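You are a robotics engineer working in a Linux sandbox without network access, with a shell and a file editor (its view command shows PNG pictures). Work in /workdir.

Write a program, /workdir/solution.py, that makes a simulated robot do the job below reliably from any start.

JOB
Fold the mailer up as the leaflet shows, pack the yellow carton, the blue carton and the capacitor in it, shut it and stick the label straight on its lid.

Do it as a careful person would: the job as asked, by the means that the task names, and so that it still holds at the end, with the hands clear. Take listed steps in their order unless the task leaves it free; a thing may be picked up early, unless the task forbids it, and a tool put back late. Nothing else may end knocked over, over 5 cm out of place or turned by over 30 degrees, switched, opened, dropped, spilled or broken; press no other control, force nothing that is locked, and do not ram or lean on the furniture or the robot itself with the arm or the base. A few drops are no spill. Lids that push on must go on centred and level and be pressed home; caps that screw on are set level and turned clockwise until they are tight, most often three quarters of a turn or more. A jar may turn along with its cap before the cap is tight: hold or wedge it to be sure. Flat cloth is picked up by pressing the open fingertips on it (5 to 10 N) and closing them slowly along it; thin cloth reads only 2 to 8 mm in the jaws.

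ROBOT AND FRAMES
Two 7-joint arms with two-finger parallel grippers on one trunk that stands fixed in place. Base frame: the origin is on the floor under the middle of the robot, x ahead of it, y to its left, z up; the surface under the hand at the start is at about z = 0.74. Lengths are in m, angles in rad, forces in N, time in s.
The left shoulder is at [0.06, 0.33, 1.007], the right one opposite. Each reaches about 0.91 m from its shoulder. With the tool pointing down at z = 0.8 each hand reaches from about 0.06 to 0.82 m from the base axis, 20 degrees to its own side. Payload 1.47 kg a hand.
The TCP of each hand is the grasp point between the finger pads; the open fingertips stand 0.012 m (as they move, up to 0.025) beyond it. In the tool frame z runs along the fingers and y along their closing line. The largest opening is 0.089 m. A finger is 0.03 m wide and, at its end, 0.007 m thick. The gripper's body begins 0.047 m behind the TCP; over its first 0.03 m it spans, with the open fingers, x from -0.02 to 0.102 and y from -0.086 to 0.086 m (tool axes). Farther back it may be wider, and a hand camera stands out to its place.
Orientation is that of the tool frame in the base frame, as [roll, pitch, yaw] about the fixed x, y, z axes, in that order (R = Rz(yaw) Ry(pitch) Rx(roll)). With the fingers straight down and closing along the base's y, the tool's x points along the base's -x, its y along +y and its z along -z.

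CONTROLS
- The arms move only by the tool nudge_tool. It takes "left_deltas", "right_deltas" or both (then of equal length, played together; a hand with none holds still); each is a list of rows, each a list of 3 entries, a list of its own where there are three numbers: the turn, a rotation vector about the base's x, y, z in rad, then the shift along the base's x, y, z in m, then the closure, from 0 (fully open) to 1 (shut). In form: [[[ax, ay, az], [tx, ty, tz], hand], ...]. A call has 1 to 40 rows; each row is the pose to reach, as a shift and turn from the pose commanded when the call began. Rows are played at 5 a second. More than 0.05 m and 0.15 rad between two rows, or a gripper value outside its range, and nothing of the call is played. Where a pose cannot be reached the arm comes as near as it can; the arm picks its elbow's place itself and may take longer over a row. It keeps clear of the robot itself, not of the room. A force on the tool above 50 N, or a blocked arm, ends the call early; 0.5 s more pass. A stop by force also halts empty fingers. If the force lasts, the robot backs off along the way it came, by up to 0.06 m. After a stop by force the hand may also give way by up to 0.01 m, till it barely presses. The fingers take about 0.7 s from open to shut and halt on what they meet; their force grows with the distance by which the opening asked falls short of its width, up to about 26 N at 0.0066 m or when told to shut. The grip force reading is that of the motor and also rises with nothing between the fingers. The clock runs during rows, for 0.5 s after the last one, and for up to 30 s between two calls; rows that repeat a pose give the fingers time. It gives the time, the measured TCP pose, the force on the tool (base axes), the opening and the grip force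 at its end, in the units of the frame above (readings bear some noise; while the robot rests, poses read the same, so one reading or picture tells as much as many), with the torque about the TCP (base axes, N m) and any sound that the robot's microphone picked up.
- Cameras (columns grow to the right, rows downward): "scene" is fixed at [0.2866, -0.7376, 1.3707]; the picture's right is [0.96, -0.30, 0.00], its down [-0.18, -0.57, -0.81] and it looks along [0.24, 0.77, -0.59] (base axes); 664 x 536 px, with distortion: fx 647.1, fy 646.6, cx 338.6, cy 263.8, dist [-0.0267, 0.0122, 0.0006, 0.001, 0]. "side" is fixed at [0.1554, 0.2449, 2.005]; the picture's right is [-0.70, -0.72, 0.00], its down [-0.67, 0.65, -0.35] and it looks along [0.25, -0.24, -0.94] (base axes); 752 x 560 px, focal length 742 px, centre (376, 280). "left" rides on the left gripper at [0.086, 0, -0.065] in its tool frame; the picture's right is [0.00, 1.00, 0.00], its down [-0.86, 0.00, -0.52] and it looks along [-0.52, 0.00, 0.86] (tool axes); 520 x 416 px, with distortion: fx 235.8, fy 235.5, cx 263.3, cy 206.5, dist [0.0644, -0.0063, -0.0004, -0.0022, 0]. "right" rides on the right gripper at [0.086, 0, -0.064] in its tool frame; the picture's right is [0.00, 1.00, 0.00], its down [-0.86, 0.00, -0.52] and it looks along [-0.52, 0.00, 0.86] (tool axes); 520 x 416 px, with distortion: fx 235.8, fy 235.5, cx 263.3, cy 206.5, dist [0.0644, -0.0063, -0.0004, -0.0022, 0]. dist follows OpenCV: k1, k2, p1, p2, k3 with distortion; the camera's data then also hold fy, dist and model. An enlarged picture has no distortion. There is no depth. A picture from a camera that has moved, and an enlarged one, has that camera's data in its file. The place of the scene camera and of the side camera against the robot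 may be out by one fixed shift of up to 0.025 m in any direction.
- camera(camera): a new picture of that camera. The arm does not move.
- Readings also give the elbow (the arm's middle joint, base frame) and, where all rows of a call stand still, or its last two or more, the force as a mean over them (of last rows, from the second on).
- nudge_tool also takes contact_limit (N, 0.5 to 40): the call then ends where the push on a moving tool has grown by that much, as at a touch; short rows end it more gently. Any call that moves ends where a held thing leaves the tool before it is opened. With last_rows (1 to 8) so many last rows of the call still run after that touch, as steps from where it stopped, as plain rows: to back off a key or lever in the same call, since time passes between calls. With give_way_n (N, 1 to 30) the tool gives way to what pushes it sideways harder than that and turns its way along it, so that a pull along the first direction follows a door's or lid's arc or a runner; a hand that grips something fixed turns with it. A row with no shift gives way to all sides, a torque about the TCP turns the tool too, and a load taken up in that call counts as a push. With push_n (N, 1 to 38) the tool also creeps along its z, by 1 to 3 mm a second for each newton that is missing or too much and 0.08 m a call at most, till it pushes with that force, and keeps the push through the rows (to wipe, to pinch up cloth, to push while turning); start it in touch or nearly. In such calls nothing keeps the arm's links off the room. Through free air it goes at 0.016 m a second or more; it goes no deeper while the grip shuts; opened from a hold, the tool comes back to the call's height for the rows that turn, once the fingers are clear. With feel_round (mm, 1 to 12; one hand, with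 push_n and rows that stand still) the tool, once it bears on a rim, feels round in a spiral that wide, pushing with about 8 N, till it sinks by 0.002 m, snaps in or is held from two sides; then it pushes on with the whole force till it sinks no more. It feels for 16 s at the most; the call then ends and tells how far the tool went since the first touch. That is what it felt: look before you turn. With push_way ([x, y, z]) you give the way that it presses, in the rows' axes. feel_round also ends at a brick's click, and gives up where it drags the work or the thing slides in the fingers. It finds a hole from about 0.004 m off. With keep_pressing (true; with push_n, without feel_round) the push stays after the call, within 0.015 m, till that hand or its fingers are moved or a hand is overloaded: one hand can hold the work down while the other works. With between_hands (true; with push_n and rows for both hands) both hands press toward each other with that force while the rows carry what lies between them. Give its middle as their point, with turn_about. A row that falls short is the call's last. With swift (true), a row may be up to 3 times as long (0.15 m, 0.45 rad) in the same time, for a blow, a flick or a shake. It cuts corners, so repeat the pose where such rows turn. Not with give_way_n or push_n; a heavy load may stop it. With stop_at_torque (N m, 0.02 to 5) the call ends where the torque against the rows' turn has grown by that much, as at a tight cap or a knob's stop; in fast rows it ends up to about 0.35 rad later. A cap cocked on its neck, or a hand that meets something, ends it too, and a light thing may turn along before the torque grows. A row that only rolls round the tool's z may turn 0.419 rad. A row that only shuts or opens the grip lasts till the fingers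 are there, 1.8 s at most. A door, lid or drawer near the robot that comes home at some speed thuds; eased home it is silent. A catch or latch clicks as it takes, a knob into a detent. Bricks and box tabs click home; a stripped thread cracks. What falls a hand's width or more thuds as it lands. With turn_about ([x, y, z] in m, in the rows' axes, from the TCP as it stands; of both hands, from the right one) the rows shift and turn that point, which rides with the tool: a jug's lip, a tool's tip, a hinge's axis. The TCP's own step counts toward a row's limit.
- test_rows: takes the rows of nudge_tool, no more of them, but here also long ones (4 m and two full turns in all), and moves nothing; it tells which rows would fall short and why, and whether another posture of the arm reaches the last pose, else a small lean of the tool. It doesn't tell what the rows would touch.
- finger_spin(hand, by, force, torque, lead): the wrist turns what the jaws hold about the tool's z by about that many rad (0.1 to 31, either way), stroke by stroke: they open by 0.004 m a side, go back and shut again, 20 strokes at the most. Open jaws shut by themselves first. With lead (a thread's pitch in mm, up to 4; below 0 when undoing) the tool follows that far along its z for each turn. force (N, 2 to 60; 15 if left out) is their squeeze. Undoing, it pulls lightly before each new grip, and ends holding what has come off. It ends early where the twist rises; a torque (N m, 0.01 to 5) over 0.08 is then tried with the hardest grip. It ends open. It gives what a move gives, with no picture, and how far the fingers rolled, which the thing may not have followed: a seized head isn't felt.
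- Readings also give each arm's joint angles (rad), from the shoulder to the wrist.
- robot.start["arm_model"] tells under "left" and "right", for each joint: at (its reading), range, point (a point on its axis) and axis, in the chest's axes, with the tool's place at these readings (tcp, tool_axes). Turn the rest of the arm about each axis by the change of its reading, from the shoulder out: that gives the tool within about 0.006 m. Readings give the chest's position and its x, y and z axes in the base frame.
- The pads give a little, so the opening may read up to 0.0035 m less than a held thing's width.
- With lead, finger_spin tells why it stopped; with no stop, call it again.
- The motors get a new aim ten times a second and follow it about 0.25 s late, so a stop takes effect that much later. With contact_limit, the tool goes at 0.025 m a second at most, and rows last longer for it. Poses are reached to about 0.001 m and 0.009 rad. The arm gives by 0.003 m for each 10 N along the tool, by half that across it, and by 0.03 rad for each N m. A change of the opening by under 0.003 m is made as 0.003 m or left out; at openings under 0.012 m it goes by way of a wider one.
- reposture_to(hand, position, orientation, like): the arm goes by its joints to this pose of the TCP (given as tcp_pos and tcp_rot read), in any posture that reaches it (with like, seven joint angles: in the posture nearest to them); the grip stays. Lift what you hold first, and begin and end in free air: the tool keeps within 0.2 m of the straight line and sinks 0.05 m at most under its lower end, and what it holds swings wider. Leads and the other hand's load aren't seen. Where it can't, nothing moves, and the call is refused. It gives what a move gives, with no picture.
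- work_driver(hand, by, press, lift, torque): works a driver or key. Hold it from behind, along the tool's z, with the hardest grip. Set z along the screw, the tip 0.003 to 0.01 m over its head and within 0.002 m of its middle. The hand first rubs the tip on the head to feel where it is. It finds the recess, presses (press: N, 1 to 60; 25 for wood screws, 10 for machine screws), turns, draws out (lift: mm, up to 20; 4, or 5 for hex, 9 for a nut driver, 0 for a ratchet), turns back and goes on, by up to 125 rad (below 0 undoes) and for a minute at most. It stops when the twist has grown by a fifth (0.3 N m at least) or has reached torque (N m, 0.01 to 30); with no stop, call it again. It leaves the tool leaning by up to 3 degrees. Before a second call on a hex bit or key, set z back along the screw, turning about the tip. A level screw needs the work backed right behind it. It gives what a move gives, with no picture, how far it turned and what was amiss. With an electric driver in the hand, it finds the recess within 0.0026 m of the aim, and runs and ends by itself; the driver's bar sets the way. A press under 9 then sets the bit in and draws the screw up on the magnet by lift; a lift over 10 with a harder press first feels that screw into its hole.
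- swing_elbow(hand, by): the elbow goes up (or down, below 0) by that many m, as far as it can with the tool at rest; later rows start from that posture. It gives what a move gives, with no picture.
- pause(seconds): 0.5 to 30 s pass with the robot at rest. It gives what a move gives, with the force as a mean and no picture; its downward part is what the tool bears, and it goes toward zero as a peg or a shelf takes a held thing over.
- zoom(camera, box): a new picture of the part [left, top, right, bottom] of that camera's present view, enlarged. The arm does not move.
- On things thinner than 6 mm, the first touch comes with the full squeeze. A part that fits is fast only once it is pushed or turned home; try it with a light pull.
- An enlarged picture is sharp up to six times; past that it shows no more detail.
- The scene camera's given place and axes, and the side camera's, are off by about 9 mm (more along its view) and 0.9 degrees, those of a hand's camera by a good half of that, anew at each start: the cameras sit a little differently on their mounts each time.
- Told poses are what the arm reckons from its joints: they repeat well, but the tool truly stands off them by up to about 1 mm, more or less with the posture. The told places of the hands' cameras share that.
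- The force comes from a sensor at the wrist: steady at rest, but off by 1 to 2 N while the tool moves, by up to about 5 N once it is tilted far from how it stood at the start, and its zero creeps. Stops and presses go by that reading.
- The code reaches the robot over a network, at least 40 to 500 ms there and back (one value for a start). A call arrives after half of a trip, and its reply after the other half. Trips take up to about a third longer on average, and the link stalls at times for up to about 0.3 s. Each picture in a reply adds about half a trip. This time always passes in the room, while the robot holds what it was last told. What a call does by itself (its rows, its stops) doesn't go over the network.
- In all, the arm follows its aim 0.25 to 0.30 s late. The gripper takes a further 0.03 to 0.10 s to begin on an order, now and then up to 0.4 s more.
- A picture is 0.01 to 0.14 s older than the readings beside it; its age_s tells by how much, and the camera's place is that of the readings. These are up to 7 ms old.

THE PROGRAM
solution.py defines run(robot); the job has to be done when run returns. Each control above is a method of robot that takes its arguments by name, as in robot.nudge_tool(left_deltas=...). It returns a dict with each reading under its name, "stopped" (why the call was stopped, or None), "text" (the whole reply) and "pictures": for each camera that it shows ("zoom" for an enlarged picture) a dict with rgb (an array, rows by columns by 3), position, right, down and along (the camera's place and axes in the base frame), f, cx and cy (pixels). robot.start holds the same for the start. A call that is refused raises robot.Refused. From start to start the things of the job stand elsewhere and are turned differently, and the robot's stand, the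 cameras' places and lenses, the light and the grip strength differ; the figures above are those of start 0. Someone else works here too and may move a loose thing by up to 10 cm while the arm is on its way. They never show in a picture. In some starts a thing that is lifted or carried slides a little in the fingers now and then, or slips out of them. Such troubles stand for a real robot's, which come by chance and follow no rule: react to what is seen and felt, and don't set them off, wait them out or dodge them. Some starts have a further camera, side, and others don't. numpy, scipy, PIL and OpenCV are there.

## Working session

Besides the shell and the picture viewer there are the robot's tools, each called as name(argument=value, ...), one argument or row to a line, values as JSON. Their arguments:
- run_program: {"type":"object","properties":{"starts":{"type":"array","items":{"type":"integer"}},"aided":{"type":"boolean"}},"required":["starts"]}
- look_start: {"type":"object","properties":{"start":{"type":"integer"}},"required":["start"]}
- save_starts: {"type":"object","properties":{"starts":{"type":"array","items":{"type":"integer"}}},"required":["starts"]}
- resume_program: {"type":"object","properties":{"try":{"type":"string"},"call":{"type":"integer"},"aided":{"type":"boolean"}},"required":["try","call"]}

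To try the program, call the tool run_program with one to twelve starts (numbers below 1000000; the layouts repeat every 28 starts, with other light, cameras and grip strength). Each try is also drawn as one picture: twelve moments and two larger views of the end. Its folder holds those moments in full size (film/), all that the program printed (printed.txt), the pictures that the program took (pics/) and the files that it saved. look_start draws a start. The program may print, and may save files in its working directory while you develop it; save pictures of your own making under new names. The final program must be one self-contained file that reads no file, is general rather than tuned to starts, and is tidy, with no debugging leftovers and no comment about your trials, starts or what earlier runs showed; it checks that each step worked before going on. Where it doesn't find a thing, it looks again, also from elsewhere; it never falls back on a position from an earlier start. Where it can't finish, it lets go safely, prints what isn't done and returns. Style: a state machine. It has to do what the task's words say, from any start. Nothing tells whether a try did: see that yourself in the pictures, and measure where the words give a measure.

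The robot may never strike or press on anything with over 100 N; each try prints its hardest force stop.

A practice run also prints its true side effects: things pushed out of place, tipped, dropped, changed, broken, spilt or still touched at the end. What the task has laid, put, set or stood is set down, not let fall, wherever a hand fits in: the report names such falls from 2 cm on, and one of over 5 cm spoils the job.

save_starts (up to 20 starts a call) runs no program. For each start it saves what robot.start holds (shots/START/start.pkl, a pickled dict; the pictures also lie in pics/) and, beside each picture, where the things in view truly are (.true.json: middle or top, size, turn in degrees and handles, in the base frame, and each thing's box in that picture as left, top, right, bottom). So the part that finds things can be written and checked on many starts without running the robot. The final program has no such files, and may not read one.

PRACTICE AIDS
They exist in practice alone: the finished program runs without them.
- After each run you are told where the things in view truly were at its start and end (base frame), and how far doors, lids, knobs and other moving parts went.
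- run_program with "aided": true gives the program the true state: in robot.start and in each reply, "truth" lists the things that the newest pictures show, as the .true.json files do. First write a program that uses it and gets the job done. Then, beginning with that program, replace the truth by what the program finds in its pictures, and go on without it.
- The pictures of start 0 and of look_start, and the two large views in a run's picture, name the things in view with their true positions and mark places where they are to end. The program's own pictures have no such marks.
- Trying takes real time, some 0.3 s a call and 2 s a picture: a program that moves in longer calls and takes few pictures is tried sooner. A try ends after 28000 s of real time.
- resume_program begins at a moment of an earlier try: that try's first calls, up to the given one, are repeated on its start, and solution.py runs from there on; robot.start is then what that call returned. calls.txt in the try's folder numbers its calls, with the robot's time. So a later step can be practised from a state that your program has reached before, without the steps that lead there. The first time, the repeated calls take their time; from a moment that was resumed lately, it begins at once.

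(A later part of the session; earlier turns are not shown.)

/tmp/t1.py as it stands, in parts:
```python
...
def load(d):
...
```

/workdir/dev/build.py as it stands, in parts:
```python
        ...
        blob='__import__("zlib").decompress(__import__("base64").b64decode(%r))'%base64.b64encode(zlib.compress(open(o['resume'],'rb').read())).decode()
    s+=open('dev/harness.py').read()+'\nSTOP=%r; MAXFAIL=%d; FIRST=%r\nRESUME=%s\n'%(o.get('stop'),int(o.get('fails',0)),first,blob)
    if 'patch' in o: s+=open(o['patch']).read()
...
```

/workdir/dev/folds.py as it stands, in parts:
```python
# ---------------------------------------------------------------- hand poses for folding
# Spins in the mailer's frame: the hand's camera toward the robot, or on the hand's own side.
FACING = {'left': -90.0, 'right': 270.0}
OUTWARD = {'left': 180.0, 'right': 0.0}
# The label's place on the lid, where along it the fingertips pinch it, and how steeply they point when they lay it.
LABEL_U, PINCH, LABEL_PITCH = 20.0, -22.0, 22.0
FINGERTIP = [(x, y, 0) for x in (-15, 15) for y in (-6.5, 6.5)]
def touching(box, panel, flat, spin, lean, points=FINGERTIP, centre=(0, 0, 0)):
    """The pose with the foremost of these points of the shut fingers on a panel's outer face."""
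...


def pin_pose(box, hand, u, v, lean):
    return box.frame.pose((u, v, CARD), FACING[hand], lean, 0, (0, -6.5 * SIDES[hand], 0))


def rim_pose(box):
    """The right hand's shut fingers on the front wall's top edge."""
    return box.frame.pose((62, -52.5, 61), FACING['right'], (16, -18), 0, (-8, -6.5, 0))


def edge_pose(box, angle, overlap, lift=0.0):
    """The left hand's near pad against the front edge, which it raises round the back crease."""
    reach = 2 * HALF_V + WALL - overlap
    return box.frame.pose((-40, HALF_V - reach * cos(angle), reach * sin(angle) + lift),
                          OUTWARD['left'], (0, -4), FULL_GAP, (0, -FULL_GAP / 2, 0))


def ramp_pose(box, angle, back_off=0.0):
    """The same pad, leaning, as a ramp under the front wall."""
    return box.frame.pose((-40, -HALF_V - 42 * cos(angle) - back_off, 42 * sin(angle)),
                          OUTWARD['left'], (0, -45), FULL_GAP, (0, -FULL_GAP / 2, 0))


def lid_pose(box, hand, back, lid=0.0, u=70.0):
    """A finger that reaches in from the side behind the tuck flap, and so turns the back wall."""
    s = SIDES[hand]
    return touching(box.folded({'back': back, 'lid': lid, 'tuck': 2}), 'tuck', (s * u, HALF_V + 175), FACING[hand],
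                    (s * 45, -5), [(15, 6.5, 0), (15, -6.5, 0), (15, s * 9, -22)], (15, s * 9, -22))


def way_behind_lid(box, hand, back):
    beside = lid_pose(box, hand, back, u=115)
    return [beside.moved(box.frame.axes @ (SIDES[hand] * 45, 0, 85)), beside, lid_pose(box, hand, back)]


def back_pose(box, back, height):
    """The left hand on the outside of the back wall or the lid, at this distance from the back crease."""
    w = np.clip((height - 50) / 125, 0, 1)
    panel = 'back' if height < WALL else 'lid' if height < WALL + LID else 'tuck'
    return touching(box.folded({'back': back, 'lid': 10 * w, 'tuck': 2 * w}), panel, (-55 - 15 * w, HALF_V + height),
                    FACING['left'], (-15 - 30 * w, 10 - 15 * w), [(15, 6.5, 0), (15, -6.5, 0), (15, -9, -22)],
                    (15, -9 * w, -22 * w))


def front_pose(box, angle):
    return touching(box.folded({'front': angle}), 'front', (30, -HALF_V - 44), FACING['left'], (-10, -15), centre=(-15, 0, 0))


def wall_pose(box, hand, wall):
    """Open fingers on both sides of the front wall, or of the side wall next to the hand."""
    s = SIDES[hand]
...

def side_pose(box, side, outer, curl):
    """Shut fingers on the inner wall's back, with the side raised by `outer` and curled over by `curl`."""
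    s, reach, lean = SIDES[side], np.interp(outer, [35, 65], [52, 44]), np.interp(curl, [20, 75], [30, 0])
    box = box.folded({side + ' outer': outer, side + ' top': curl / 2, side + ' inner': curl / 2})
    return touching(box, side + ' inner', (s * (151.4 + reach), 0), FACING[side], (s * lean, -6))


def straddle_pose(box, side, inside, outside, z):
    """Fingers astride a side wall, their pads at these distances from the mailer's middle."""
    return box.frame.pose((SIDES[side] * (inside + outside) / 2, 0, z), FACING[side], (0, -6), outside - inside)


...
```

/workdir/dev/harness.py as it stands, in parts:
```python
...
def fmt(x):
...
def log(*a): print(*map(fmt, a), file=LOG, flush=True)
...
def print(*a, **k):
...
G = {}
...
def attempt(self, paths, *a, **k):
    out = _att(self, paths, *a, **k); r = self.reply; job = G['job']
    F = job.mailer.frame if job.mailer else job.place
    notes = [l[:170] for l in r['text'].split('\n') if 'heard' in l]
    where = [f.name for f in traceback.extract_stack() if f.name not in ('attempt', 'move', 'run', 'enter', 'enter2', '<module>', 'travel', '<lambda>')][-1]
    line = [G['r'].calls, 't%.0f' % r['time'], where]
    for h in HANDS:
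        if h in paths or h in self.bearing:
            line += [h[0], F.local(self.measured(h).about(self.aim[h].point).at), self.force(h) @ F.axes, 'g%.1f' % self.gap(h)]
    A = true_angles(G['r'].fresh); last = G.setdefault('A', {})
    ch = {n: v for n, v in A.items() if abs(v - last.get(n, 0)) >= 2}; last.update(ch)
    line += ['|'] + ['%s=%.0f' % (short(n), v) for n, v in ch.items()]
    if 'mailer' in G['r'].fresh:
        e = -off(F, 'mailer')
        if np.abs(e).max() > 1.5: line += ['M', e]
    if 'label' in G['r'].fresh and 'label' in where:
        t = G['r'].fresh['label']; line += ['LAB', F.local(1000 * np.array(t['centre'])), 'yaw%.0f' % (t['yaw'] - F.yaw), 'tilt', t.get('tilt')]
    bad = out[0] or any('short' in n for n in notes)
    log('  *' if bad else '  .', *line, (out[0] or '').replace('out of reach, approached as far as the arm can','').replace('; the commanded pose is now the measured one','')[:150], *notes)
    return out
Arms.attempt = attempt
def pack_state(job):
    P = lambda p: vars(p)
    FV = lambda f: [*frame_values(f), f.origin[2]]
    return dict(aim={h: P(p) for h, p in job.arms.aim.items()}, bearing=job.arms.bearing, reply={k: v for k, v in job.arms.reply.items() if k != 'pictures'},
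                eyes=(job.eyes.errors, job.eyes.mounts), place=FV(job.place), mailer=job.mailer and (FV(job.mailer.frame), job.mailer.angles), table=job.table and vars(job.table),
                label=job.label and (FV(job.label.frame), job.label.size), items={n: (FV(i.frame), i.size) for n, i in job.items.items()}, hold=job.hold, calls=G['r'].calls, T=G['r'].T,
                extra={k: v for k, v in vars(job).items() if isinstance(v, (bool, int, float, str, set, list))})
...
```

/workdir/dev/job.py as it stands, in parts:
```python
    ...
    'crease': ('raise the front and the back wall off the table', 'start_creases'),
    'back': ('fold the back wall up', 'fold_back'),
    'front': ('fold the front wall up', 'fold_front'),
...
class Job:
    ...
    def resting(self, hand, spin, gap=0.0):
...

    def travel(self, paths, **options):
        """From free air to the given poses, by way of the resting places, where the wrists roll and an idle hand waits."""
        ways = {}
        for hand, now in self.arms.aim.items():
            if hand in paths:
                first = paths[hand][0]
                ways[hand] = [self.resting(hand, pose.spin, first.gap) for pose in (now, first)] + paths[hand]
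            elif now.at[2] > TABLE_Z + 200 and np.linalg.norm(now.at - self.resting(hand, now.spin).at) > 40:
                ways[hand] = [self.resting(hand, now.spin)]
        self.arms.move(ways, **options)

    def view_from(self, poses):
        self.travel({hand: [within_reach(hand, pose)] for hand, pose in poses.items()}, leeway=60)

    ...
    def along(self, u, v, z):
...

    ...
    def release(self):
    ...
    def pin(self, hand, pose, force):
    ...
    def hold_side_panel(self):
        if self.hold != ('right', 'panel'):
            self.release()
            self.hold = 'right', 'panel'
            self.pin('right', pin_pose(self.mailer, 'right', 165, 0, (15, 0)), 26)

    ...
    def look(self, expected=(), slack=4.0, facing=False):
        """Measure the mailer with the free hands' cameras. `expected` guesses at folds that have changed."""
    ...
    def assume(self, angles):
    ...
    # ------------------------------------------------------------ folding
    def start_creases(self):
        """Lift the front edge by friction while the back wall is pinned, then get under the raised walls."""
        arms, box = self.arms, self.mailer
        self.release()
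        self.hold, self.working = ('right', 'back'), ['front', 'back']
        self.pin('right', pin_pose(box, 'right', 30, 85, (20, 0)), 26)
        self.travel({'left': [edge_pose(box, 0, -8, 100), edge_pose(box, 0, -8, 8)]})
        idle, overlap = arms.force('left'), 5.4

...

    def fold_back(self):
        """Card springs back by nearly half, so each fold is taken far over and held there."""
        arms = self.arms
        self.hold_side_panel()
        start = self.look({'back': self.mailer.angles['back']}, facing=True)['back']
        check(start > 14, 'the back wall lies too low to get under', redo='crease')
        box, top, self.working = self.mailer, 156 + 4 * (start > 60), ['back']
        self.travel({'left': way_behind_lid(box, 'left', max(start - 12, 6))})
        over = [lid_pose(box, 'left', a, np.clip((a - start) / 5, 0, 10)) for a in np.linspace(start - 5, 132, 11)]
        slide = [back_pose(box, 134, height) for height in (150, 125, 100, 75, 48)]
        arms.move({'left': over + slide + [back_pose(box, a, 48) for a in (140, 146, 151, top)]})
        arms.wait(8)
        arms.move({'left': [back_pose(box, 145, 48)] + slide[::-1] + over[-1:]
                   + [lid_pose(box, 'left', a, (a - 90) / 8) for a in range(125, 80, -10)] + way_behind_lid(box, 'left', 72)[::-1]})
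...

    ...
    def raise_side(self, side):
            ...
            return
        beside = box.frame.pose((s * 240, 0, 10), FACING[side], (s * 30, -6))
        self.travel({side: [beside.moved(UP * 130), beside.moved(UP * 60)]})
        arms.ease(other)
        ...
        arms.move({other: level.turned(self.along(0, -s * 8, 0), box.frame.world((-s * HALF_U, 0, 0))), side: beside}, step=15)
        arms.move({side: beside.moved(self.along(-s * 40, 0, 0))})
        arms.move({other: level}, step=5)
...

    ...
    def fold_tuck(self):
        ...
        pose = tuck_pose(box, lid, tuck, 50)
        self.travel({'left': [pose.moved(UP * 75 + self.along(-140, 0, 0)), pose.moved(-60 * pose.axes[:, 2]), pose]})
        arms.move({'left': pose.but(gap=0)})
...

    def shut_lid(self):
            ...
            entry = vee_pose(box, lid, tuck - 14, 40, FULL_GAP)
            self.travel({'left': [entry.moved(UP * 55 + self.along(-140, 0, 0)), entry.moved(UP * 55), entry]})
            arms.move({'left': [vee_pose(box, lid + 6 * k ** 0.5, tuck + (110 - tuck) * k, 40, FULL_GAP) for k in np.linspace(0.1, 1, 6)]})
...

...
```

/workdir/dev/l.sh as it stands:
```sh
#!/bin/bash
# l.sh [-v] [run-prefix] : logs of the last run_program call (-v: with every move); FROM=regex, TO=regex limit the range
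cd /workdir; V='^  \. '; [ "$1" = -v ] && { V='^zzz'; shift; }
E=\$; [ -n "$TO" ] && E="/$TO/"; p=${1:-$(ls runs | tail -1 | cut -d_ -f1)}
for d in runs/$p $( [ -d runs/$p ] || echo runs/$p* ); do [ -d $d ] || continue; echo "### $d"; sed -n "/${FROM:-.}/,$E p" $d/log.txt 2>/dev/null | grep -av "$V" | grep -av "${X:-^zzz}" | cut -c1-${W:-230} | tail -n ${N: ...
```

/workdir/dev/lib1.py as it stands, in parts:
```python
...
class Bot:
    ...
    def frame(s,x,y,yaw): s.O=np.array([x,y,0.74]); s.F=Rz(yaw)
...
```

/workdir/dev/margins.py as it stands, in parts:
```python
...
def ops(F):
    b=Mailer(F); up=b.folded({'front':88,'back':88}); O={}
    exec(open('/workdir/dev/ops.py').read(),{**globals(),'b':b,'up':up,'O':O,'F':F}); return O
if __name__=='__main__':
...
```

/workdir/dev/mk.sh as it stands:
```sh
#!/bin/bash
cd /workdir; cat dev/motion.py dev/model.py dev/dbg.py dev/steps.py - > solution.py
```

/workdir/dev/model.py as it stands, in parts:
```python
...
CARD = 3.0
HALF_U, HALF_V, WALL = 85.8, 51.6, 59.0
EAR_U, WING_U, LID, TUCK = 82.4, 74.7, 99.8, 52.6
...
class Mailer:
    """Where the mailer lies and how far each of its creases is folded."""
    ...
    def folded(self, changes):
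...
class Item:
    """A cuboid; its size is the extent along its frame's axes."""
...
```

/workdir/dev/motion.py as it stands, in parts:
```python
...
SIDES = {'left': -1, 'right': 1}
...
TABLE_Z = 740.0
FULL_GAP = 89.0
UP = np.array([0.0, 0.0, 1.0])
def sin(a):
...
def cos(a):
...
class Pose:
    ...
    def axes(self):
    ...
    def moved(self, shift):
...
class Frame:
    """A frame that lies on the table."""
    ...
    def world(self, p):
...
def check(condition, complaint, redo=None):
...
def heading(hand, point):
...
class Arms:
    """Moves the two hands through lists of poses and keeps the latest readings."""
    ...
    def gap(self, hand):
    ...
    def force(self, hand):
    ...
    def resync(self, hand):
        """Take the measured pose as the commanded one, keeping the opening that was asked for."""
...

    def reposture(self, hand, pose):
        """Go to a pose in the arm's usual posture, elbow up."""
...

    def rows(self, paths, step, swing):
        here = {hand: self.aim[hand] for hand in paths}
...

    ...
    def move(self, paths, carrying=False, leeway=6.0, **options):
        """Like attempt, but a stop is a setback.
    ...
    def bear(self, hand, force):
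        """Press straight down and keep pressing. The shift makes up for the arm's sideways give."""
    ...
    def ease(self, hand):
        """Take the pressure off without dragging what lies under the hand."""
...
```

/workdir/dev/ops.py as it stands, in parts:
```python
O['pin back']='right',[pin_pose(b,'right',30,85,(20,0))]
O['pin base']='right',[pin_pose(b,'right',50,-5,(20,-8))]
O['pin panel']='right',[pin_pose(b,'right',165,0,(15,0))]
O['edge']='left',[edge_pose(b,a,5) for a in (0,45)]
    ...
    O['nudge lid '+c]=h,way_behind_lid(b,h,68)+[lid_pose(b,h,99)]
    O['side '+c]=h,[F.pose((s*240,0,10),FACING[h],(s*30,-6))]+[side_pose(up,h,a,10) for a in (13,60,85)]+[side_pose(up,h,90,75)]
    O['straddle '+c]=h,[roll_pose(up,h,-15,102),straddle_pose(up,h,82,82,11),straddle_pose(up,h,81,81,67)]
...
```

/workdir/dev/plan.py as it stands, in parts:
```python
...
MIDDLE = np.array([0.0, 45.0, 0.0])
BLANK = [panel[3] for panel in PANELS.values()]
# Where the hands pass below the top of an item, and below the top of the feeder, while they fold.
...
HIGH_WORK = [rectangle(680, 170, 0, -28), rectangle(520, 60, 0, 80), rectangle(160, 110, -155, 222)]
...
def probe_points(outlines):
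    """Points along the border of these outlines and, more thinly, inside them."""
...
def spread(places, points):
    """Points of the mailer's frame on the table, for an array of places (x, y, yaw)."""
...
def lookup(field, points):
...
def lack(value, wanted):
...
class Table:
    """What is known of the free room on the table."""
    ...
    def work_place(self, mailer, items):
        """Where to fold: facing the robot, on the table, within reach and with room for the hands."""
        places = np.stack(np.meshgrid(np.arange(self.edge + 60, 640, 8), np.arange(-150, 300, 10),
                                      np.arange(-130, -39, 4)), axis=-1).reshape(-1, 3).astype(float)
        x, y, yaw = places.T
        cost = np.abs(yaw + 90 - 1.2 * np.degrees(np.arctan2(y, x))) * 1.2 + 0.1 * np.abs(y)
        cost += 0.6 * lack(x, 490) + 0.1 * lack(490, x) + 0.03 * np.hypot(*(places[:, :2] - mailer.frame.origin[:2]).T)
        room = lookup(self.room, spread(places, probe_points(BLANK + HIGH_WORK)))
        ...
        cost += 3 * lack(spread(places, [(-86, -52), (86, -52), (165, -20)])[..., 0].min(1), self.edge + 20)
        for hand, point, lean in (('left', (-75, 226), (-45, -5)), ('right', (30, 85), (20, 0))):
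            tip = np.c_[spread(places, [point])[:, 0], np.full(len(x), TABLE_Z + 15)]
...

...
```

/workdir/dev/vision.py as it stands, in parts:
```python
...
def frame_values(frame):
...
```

```bash
cd /workdir; cp -r dev dev_bak_066
python3 - <<'E'
def sub(f,a,b,n=1):
    s=open(f).read(); assert s.count(a)>=1,(f,a); open(f,'w').write(s.replace(a,b))
def between(f,a,b,new):
    s=open(f).read(); i=s.index(a); j=s.index(b,i) if b else len(s); open(f,'w').write(s[:i]+new+s[j:])
M,J,F,P,H='dev/motion.py','dev/job.py','dev/folds.py','dev/plan.py','dev/harness.py'
between(M,"    def reposture(self","    def rows(self",'''    def awkward(self, hand, elbow):
        """Whether the shoulder has wound itself up, or the elbow is not on the side that is wanted."""
        swing, raised, twist = np.degrees(self.reply[hand + '_joint angles'][:3])
        return max(abs(swing - 20), abs(twist)) > 105 or elbow != 0 and elbow * sin(raised) * sin(twist) < 0.3

    def reposture(self, hand, pose, elbow=0):
        """Go to a pose with the elbow up (0), out to the side (1) or in toward the chest (-1)."""
        way, s = heading(hand, pose.at), SIDES[hand]
        like = [s * way + 70 * elbow, -15 - 25 * abs(elbow), -55 * elbow, 124, -32 * elbow, 77, s * (way - pose.spin) + 28 * elbow]
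        try:
            self.reply = self.robot.reposture_to(hand=hand, position=(pose.tcp / 1000).tolist(), like=np.radians(like).tolist(),
                                                 orientation=Rotation.from_matrix(pose.axes).as_euler('xyz').tolist())
        except self.robot.Refused:
            return
        self.resync(hand)

''')
between(J,"    def travel(self","    def view_from(self",'''    def travel(self, paths, elbow=0, **options):
        """From free air to the given poses, by way of the resting places.

        There the wrists roll, an arm takes the posture that its work needs, and an idle hand waits.
        """
        arms, ways = self.arms, {}
        for hand, now in arms.aim.items():
            if hand not in paths and now.at[2] > TABLE_Z + 200 and np.linalg.norm(now.at - self.resting(hand, now.spin).at) > 40:
                ways[hand] = [self.resting(hand, now.spin)]
        for hand, path in paths.items():
            ready = self.resting(hand, path[0].spin, path[0].gap)
            side = 1 if SIDES[hand] * (path[-1].spin - heading(hand, path[-1].at)) > 122 else elbow
            if arms.awkward(hand, side):
                arms.move({**ways, **{h: self.resting(h, arms.aim[h].spin, paths[h][0].gap) for h in paths}})
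                arms.reposture(hand, ready, side)
        for hand, path in paths.items():
            ways[hand] = [self.resting(hand, pose.spin, path[0].gap) for pose in (arms.aim[hand], path[0])] + path
        arms.move(ways, **options)

''')
sub(J,"pin_pose(self.mailer, 'right', 165, 0, (15, 0))","pin_pose(self.mailer, 165, 0, AWAY, (15, 0))")
sub(J,"""    'back': ('fold""","""    'lid': ('raise the lid off the table', 'raise_lid'),
    'back': ('fold""")
between(J,"    def start_creases(self","    def fold_back(self",'''    def lift_by_friction(self):
        """Press a pad against the front edge and raise it, and the base with it, round the back crease."""
        arms, box = self.arms, self.mailer
        depth = 5.0 if box.frame.world(FRONT_EDGE)[0] < self.table.edge - 2 else 0.3
        self.travel({'left': [edge_pose(box, 0, -8, 100), edge_pose(box, 0, -8, 8)]})
        idle, overlap = arms.force('left'), 5.4

        def push():
            return (idle - arms.force('left')) @ box.frame.axes[:, 1]

        arms.move({'left': [edge_pose(box, 0, v, -depth) for v in (-6, -6, overlap)]}, step=4, dwell=2)
        for heights in ((-depth,), (1.5 - depth, 3 - depth, 5 - depth, 8 - depth)):
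            if abs(push() - 8) > 1.5:
                overlap += np.clip((8 - push()) / 1.6, -3, 5)
            arms.move({'left': [edge_pose(box, 0, overlap, z) for z in heights]}, step=4, dwell=2)
            check(push() > 3, 'the finger has no hold on the front edge')
        arms.move({'left': [edge_pose(box, a, overlap * (1 - 0.6 * sin(a) ** 2), -depth) for a in (*range(6, 47, 5), 46, 46, 37, 29, 22)]
                   + [edge_pose(box, 22, -14), ramp_pose(box, 25, 30), ramp_pose(box, 12, 22), ramp_pose(box, 12)]})

    def start_creases(self):
        """Tip the base up while the back wall is pinned. Then pin the base, so that the front wall rises on the finger under it."""
        arms, box = self.arms, self.mailer
        if box.angles['back'] > 10 and box.angles['front'] > 20:
            return
        self.release()
        self.hold, self.working = ('right', 'back'), ['front', 'back']
        self.pin('right', pin_pose(box, 18, 85, AWAY, (28, 0)), 26)
        if box.angles['front'] > 20:
            self.travel({'left': [ramp_pose(box, 12, 30).moved(UP * 90), ramp_pose(box, 12, 30)]})
            arms.move({'left': [ramp_pose(box, 18, 0, tipped) for tipped in (0, 10, 20, 30, 42, 42, 42, 30, 15, 0)]})
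        else:
            self.lift_by_friction()
        arms.ease('right')
        pose = base_pin_pose(box)
        arms.move({'right': [arms.aim['right'].moved(UP * 35), pose.moved(UP * 45), pose.moved(UP * 1.5)]})
        self.hold = 'right', 'base'
        arms.bear('right', 26)
        arms.move({'left': [ramp_pose(box, a) for a in (20, 30, 40, 50, 60, 70, 70, 55, 40)]
                   + [ramp_pose(box, 40, 25), ramp_pose(box, 40, 25).moved(UP * 80)]})
        angles, self.working = self.look({'back': 13, 'front': 25}), ()
        check(angles['back'] > 10 and angles['front'] > 20, 'the walls have not stayed up')

    def raise_lid(self):
        if self.hold != ('right', 'base'):
            self.release()
            self.hold = 'right', 'base'
            self.pin('right', base_pin_pose(self.mailer), 26)
            self.look({'back': self.mailer.angles['back']})
        box, start, self.working = self.mailer, self.mailer.angles['back'], ['back']
        check(start > 10, 'the lid lies too low to get under', redo='crease')
        self.travel({'left': way_behind_lid(box, 'left', max(start - 8, 7.5))})
        self.arms.move({'left': [lid_pose(box, 'left', a, min(a / 3, 10)) for a in np.linspace(start + 3, 85, 8)]
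                        + [lid_pose(box, 'left', a, lid) for a, lid in ((85, 10), (85, 10), (70, 4), (50, 0))]
                        + way_behind_lid(box, 'left', 30)[::-1]})
        self.assume({'back': 38})

''')
sub(J,"check(start > 14, 'the back wall lies too low to get under', redo='crease')","check(start > 25, 'the lid has not stayed up', redo='lid')")
sub(J,"self.look({'back': self.mailer.angles['back']}, facing=True)['back']","self.look({'back': self.mailer.angles['back']}, facing=True)['back']")
sub(J,"beside = box.frame.pose((s * 240, 0, 10), FACING[side], (s * 30, -6))","beside = box.frame.pose((s * 245, 0, 11), INWARD[side], (s * 30, -6))")
sub(J,"beside.moved(self.along(-s * 40, 0, 0))","beside.moved(self.along(-s * 35, 0, 0))")
sub(J,"pose.moved(-60 * pose.axes[:, 2]), pose]})","pose.moved(-60 * pose.axes[:, 2]), pose]}, elbow=-1)")
sub(J,"entry.moved(UP * 55), entry]})","entry.moved(UP * 55), entry]}, elbow=-1)")
between(F,"# Spins in the mailer's","# The label's place",'''# Spins in the mailer's frame: the hand's camera toward the robot, away from it, on the hand's own side or on the other.
FACING, AWAY = {'left': -90.0, 'right': 270.0}, 90.0
OUTWARD = {'left': 180.0, 'right': 0.0}
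INWARD = {'left': 0.0, 'right': 180.0}
''')
between(F,"def pin_pose","def rim_pose",'''def pin_pose(box, u, v, spin, lean):
    """Shut fingers whose lowest corner stands on the flat card."""
    pose = box.frame.pose((u, v, CARD), spin, lean)
    return pose.moved(-UP * (FINGERTIP @ pose.axes[2]).min())


def base_pin_pose(box):
    return pin_pose(box, 42, -5, OUTWARD['right'], (15, -4))


''')
between(F,"def edge_pose","def front_pose",'''def edge_pose(box, angle, overlap, lift=0.0):
    """The left hand's near pad against the front edge, which it raises round the back crease."""
    reach = 2 * HALF_V + WALL - overlap
    return box.frame.pose((FRONT_EDGE[0], HALF_V - reach * cos(angle), reach * sin(angle) + lift),
                          OUTWARD['left'], (0, -4), FULL_GAP, (0, -FULL_GAP / 2, 0))


def ramp_pose(box, angle, back_off=0.0, tipped=0.0):
    """The same pad as a ramp under the front wall, the base tipped up by that much. Close to the chest it leans less."""
    reach, lean = 2 * HALF_V + back_off, np.interp(box.frame.origin[0], [350, 440], [32, 45])
    at = FRONT_EDGE[0], HALF_V - reach * cos(tipped) - 42 * cos(angle + tipped), reach * sin(tipped) + 42 * sin(angle + tipped)
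    return box.frame.pose(at, OUTWARD['left'], (0, -lean), FULL_GAP, (0, -FULL_GAP / 2, 0))


def behind_lid(box, hand, panel, flat, lean):
    """Shut fingers, camera uppermost, on the outside of the back wall, the lid or the tuck flap."""
    y = -SIDES[hand]
    return touching(box, panel, flat, INWARD[hand], lean, FINGERTIP + [(15, 9 * y, -22)], (15, 6.5 * y, 0))


def lid_pose(box, hand, back, lid=0.0, out=0.0):
    """A finger that reaches in from the side behind the tuck flap, and so turns the back wall."""
    s, w = SIDES[hand], np.clip((back - 90) / 35, 0, 1)
    return behind_lid(box.folded({'back': back, 'lid': lid, 'tuck': 2}), hand, 'tuck',
                      (s * (55 - 25 * w + out), HALF_V + 175), (s * (45 - 30 * w), 10 * w - 5))


def way_behind_lid(box, hand, back):
    beside = lid_pose(box, hand, back, out=45)
    return [beside.moved(box.frame.axes @ (SIDES[hand] * 45, 0, 85)), beside, lid_pose(box, hand, back)]


def back_pose(box, back, height):
    """The left hand on the outside of the back wall or the lid, at this distance from the back crease."""
    w = np.clip((height - 50) / 125, 0, 1)
    panel = 'back' if height < WALL else 'lid' if height < WALL + LID else 'tuck'
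    return behind_lid(box.folded({'back': back, 'lid': 10 * w, 'tuck': 2 * w}), 'left', panel,
                      (-30, HALF_V + height), (-15 * w, 14 - 9 * w))


''')
between(F,"def side_pose","def straddle_pose",'''def side_pose(box, side, outer, curl):
    """Shut fingers on the inner wall's back, with the side raised by `outer` and curled over by `curl`.

    As the wall curls, the hand rights itself and turns, ready to straddle it.
    """
    s, reach, w = SIDES[side], np.interp(outer, [35, 65], [52, 44]), np.interp(curl, [20, 75], [1, 0])
    box = box.folded({side + ' outer': outer, side + ' top': curl / 2, side + ' inner': curl / 2})
    return touching(box, side + ' inner', (s * (151.4 + reach), 0), FACING[side] - 90 * s * w, (s * 30 * w, -6), centre=(8 * w, 0, 0))


''')
sub(P,"BLANK = [","FRONT_EDGE = np.array([-30.0, -HALF_V - WALL, 0.0])\nBLANK = [")
sub(P,"""        cost = np.abs(yaw + 90 - 1.2 * np.degrees(np.arctan2(y, x))) * 1.2 + 0.1 * np.abs(y)
""","""        askew = np.abs(yaw + 90 - 0.9 * np.degrees(np.arctan2(y, x)))
        cost = 1.2 * askew + 3 * lack(askew, 4) - 3 * (4 - askew) + 0.1 * np.abs(y)
        cost += 4 * lack(np.abs(spread(places, [FRONT_EDGE])[:, 0, 0] - self.edge - 3), 20)
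""".replace("3 * lack(askew, 4) - 3 * (4 - askew)","3 * lack(4, askew)"))
sub(P,"np.arange(-130, -39, 4)","np.arange(-120, -50, 3)")
sub(P,"(('left', (-75, 226), (-45, -5)), ('right', (30, 85), (20, 0)))","(('left', (-62, 226), (-45, -5)), ('right', (18, 85), (28, 0)))")
sub(H,"""self.force(h) @ F.axes, 'g%.1f' % self.gap(h)]""","""self.force(h) @ F.axes, 'g%.1f' % self.gap(h), 'J' + fmt(np.round(np.degrees(r[h + '_joint angles'])))]""")
sub(H,"def pack_state","""_rp = Arms.reposture
def reposture(self, hand, pose, elbow=0):
    q0 = self.reply[hand + '_joint angles']; t0 = G['r'].time; _rp(self, hand, pose, elbow)
    log('  . repo', G['r'].calls, hand[0], elbow, np.round(np.degrees(q0)), np.round(np.degrees(self.reply[hand + '_joint angles'])), '%.1fs' % (G['r'].time - t0))
Arms.reposture = reposture
def pack_state""")
s=open('dev/ops.py').read()
s=s.replace("pin_pose(b,'right',30,85,(20,0))","pin_pose(b,18,85,AWAY,(28,0))").replace("pin_pose(b,'right',50,-5,(20,-8))","base_pin_pose(b)").replace("pin_pose(b,'right',165,0,(15,0))","pin_pose(b,165,0,AWAY,(15,0))").replace("F.pose((s*240,0,10),FACING[h],(s*30,-6))","F.pose((s*245,0,11),INWARD[h],(s*30,-6))").replace("+[side_pose(up,h,90,75)]","+[side_pose(up,h,90,c) for c in (35,50,65,75)]")
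open('dev/ops.py','w').write(s)
E
sed -i 's/^V=/V=/; s/| cut -c1-${W:-230}/| sed -E "${JJ:+s\/zzz\/\/;#}s\/ J\\[[-0-9,]*\\]\/\/g" | cut -c1-${W:-230}/' dev/l.sh; tail -1 dev/l.sh; dev/build.py; python3 dev/margins.py 'pin|lid|back|side '
cat > dev/places.py <<'E'
exec(open('/workdir/dev/offline.py').read().split("if __name__")[0])
import glob
for f in sorted(sum((glob.glob('/workdir/runs/%s*/state_align_1[0-9].pkl'%a) for a in sys.argv[1:]),[])):
    S=pickle.load(open(f,'rb')); tb=Table.__new__(Table); vars(tb).update(S['table']); M=Mailer(Frame(*S['mailer'][0]))
    t=time.time(); p=tb.work_place(M,[Item(Frame(*a),z) for a,z in S['items'].values()]); x,y,yaw=frame_values(p)
    print(f.split('/')[-2],'edge',tb.edge,np.round(S['place'][:3]),'->',(x,y,yaw),'askew %.0f'%(yaw+90-0.9*np.degrees(np.arctan2(y,x))),'front %.0f'%(p.world(FRONT_EDGE)[0]-tb.edge),'room %.0f'%lookup(tb.room,spread(np.array([x,y,yaw]),probe_points(BLANK+HIGH_WORK))).min(),'label',np.round(S['label'][0][:3]),'%.1fs'%(time.time()-t))
E
python3 dev/places.py 066 | sed 's/np.float64//g'
```

```text
for d in runs/$p $( [ -d runs/$p ] || echo runs/$p* ); do [ -d $d ] || continue; echo "### $d"; sed -n "/${FROM:-.}/,$E p" $d/log.txt 2>/dev/null | grep -av "$V" | grep -av "${X:-^zzz}" | sed -E "${JJ:+s/zzz//;#}s/ J\[[-0-9,]*\]//g" | cut -c1-${W:-230} | tail -n ${N:-200}; done; date +%T
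1982 lines
                 (490, 0, -90)          (400, 0, -90)          (570, 0, -90)          (490, 100, -80)        (490, 0, -100)         (490, 0, -80)         
pin back           14 j6  35 j5  47       21 j6  28 j5  58        8 j6  44 j5  39        7 j6  42 j5  40       11 j6  29 j5  53       18 j6  42 j5  42    
pin base           95 j6  21 j5  30       95 j6  14 j5  38       96 j6  28 j5  25       98 j6  27 j5  25      108 j6  16 j5  29       84 j6  26 j5  30    
pin panel          11 j6  28 j5  31       13 j6  22 j5  39        8 j6  35 j5  26        6 j6  34 j5  27        3 j6  22 j5  36       17 j6  34 j5  27    
lid L             123 j6  48 j5  61      135 j6  44 j5  70      114 j6  53 j5  57!     131 j6  47 j5  64      121 j6  52 j5  55      128 j6  40 j5  69    
back               72 j6  47 j5  19       67 j6  43 j5  20       74 j6  53 j5  17       73 j6  45 j5  20       82 j6  51 j5  17       61 j6  44 j5  20    
hold side L       108 j6  15 j5  44       94 j6  17 j5  51      122 j6  17 j5  34      103 j6  13 j5  50      125 j6  10 j5  38       95 j6  21 j5  44    
nudge lid L       119 j6  47 j5  59      124 j6  43 j5  64      113 j6  52 j5  54      124 j6  47 j5  60      120 j6  56 j5  53      119 j6  38 j5  65    
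side L            141 j6  31 j5  59      147 j6  26 j5  66      146 j6  36 j5  52      146 j6  29 j5  60      153 j6  36 j5  49      142 j6  24 j5  72    
hold side R       108 j6  15 j5  44       94 j6  17 j5  51      122 j6  17 j5  34      118 j6  18 j5  35       95 j6  21 j5  44      125 j6  10 j5  38    
nudge lid R       119 j6  47 j5  59      124 j6  43 j5  64      113 j6  52 j5  54      113 j6  50 j5  55      119 j6  38 j5  65      120 j6  56 j5  53    
side R            141 j6  31 j5  59      147 j6  26 j5  66      146 j6  36 j5  52      144 j6  35 j5  54      142 j6  24 j5  72      153 j6  36 j5  49    
066_start1 edge 432.0 [508.   0. -90.] -> ((508.0), (0.0), -90.0) askew 0 front -35 room 16 label [ 694. -236.  -69.] 0.2s
066_start12 edge 332.0 [504.  80. -66.] -> ((528.0), (150.0), -75.0) askew 1 front 81 room 20 label [ 384. -258.  -81.] 0.3s
066_start13 edge 336.0 [ 452.  100. -102.] -> ((412.0), (70.0), -90.0) askew -9 front -35 room 17 label [ 578. -130. -114.] 0.2s
066_start2 edge 384.0 [ 492.   10. -102.] -> ((476.0), (70.0), -87.0) askew -5 front -20 room 16 label [ 619. -231. -118.] 0.1s
066_start21 edge 184.0 [348.  50. -82.] -> ((348.0), (60.0), -81.0) askew 0 front 50 room 16 label [ 394. -363. -118.] 0.4s
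066_start3 edge 384.0 [492. -60. -98.] -> ((516.0), (-20.0), -93.0) askew -1 front 23 room 17 label [ 613. -358. -109.] 0.1s
066_start9 edge 484.0 [568.  70. -82.] -> ((568.0), (70.0), -84.0) askew -0 front -29 room 16 label [ 605. -386.  -58.] 0.1s
```

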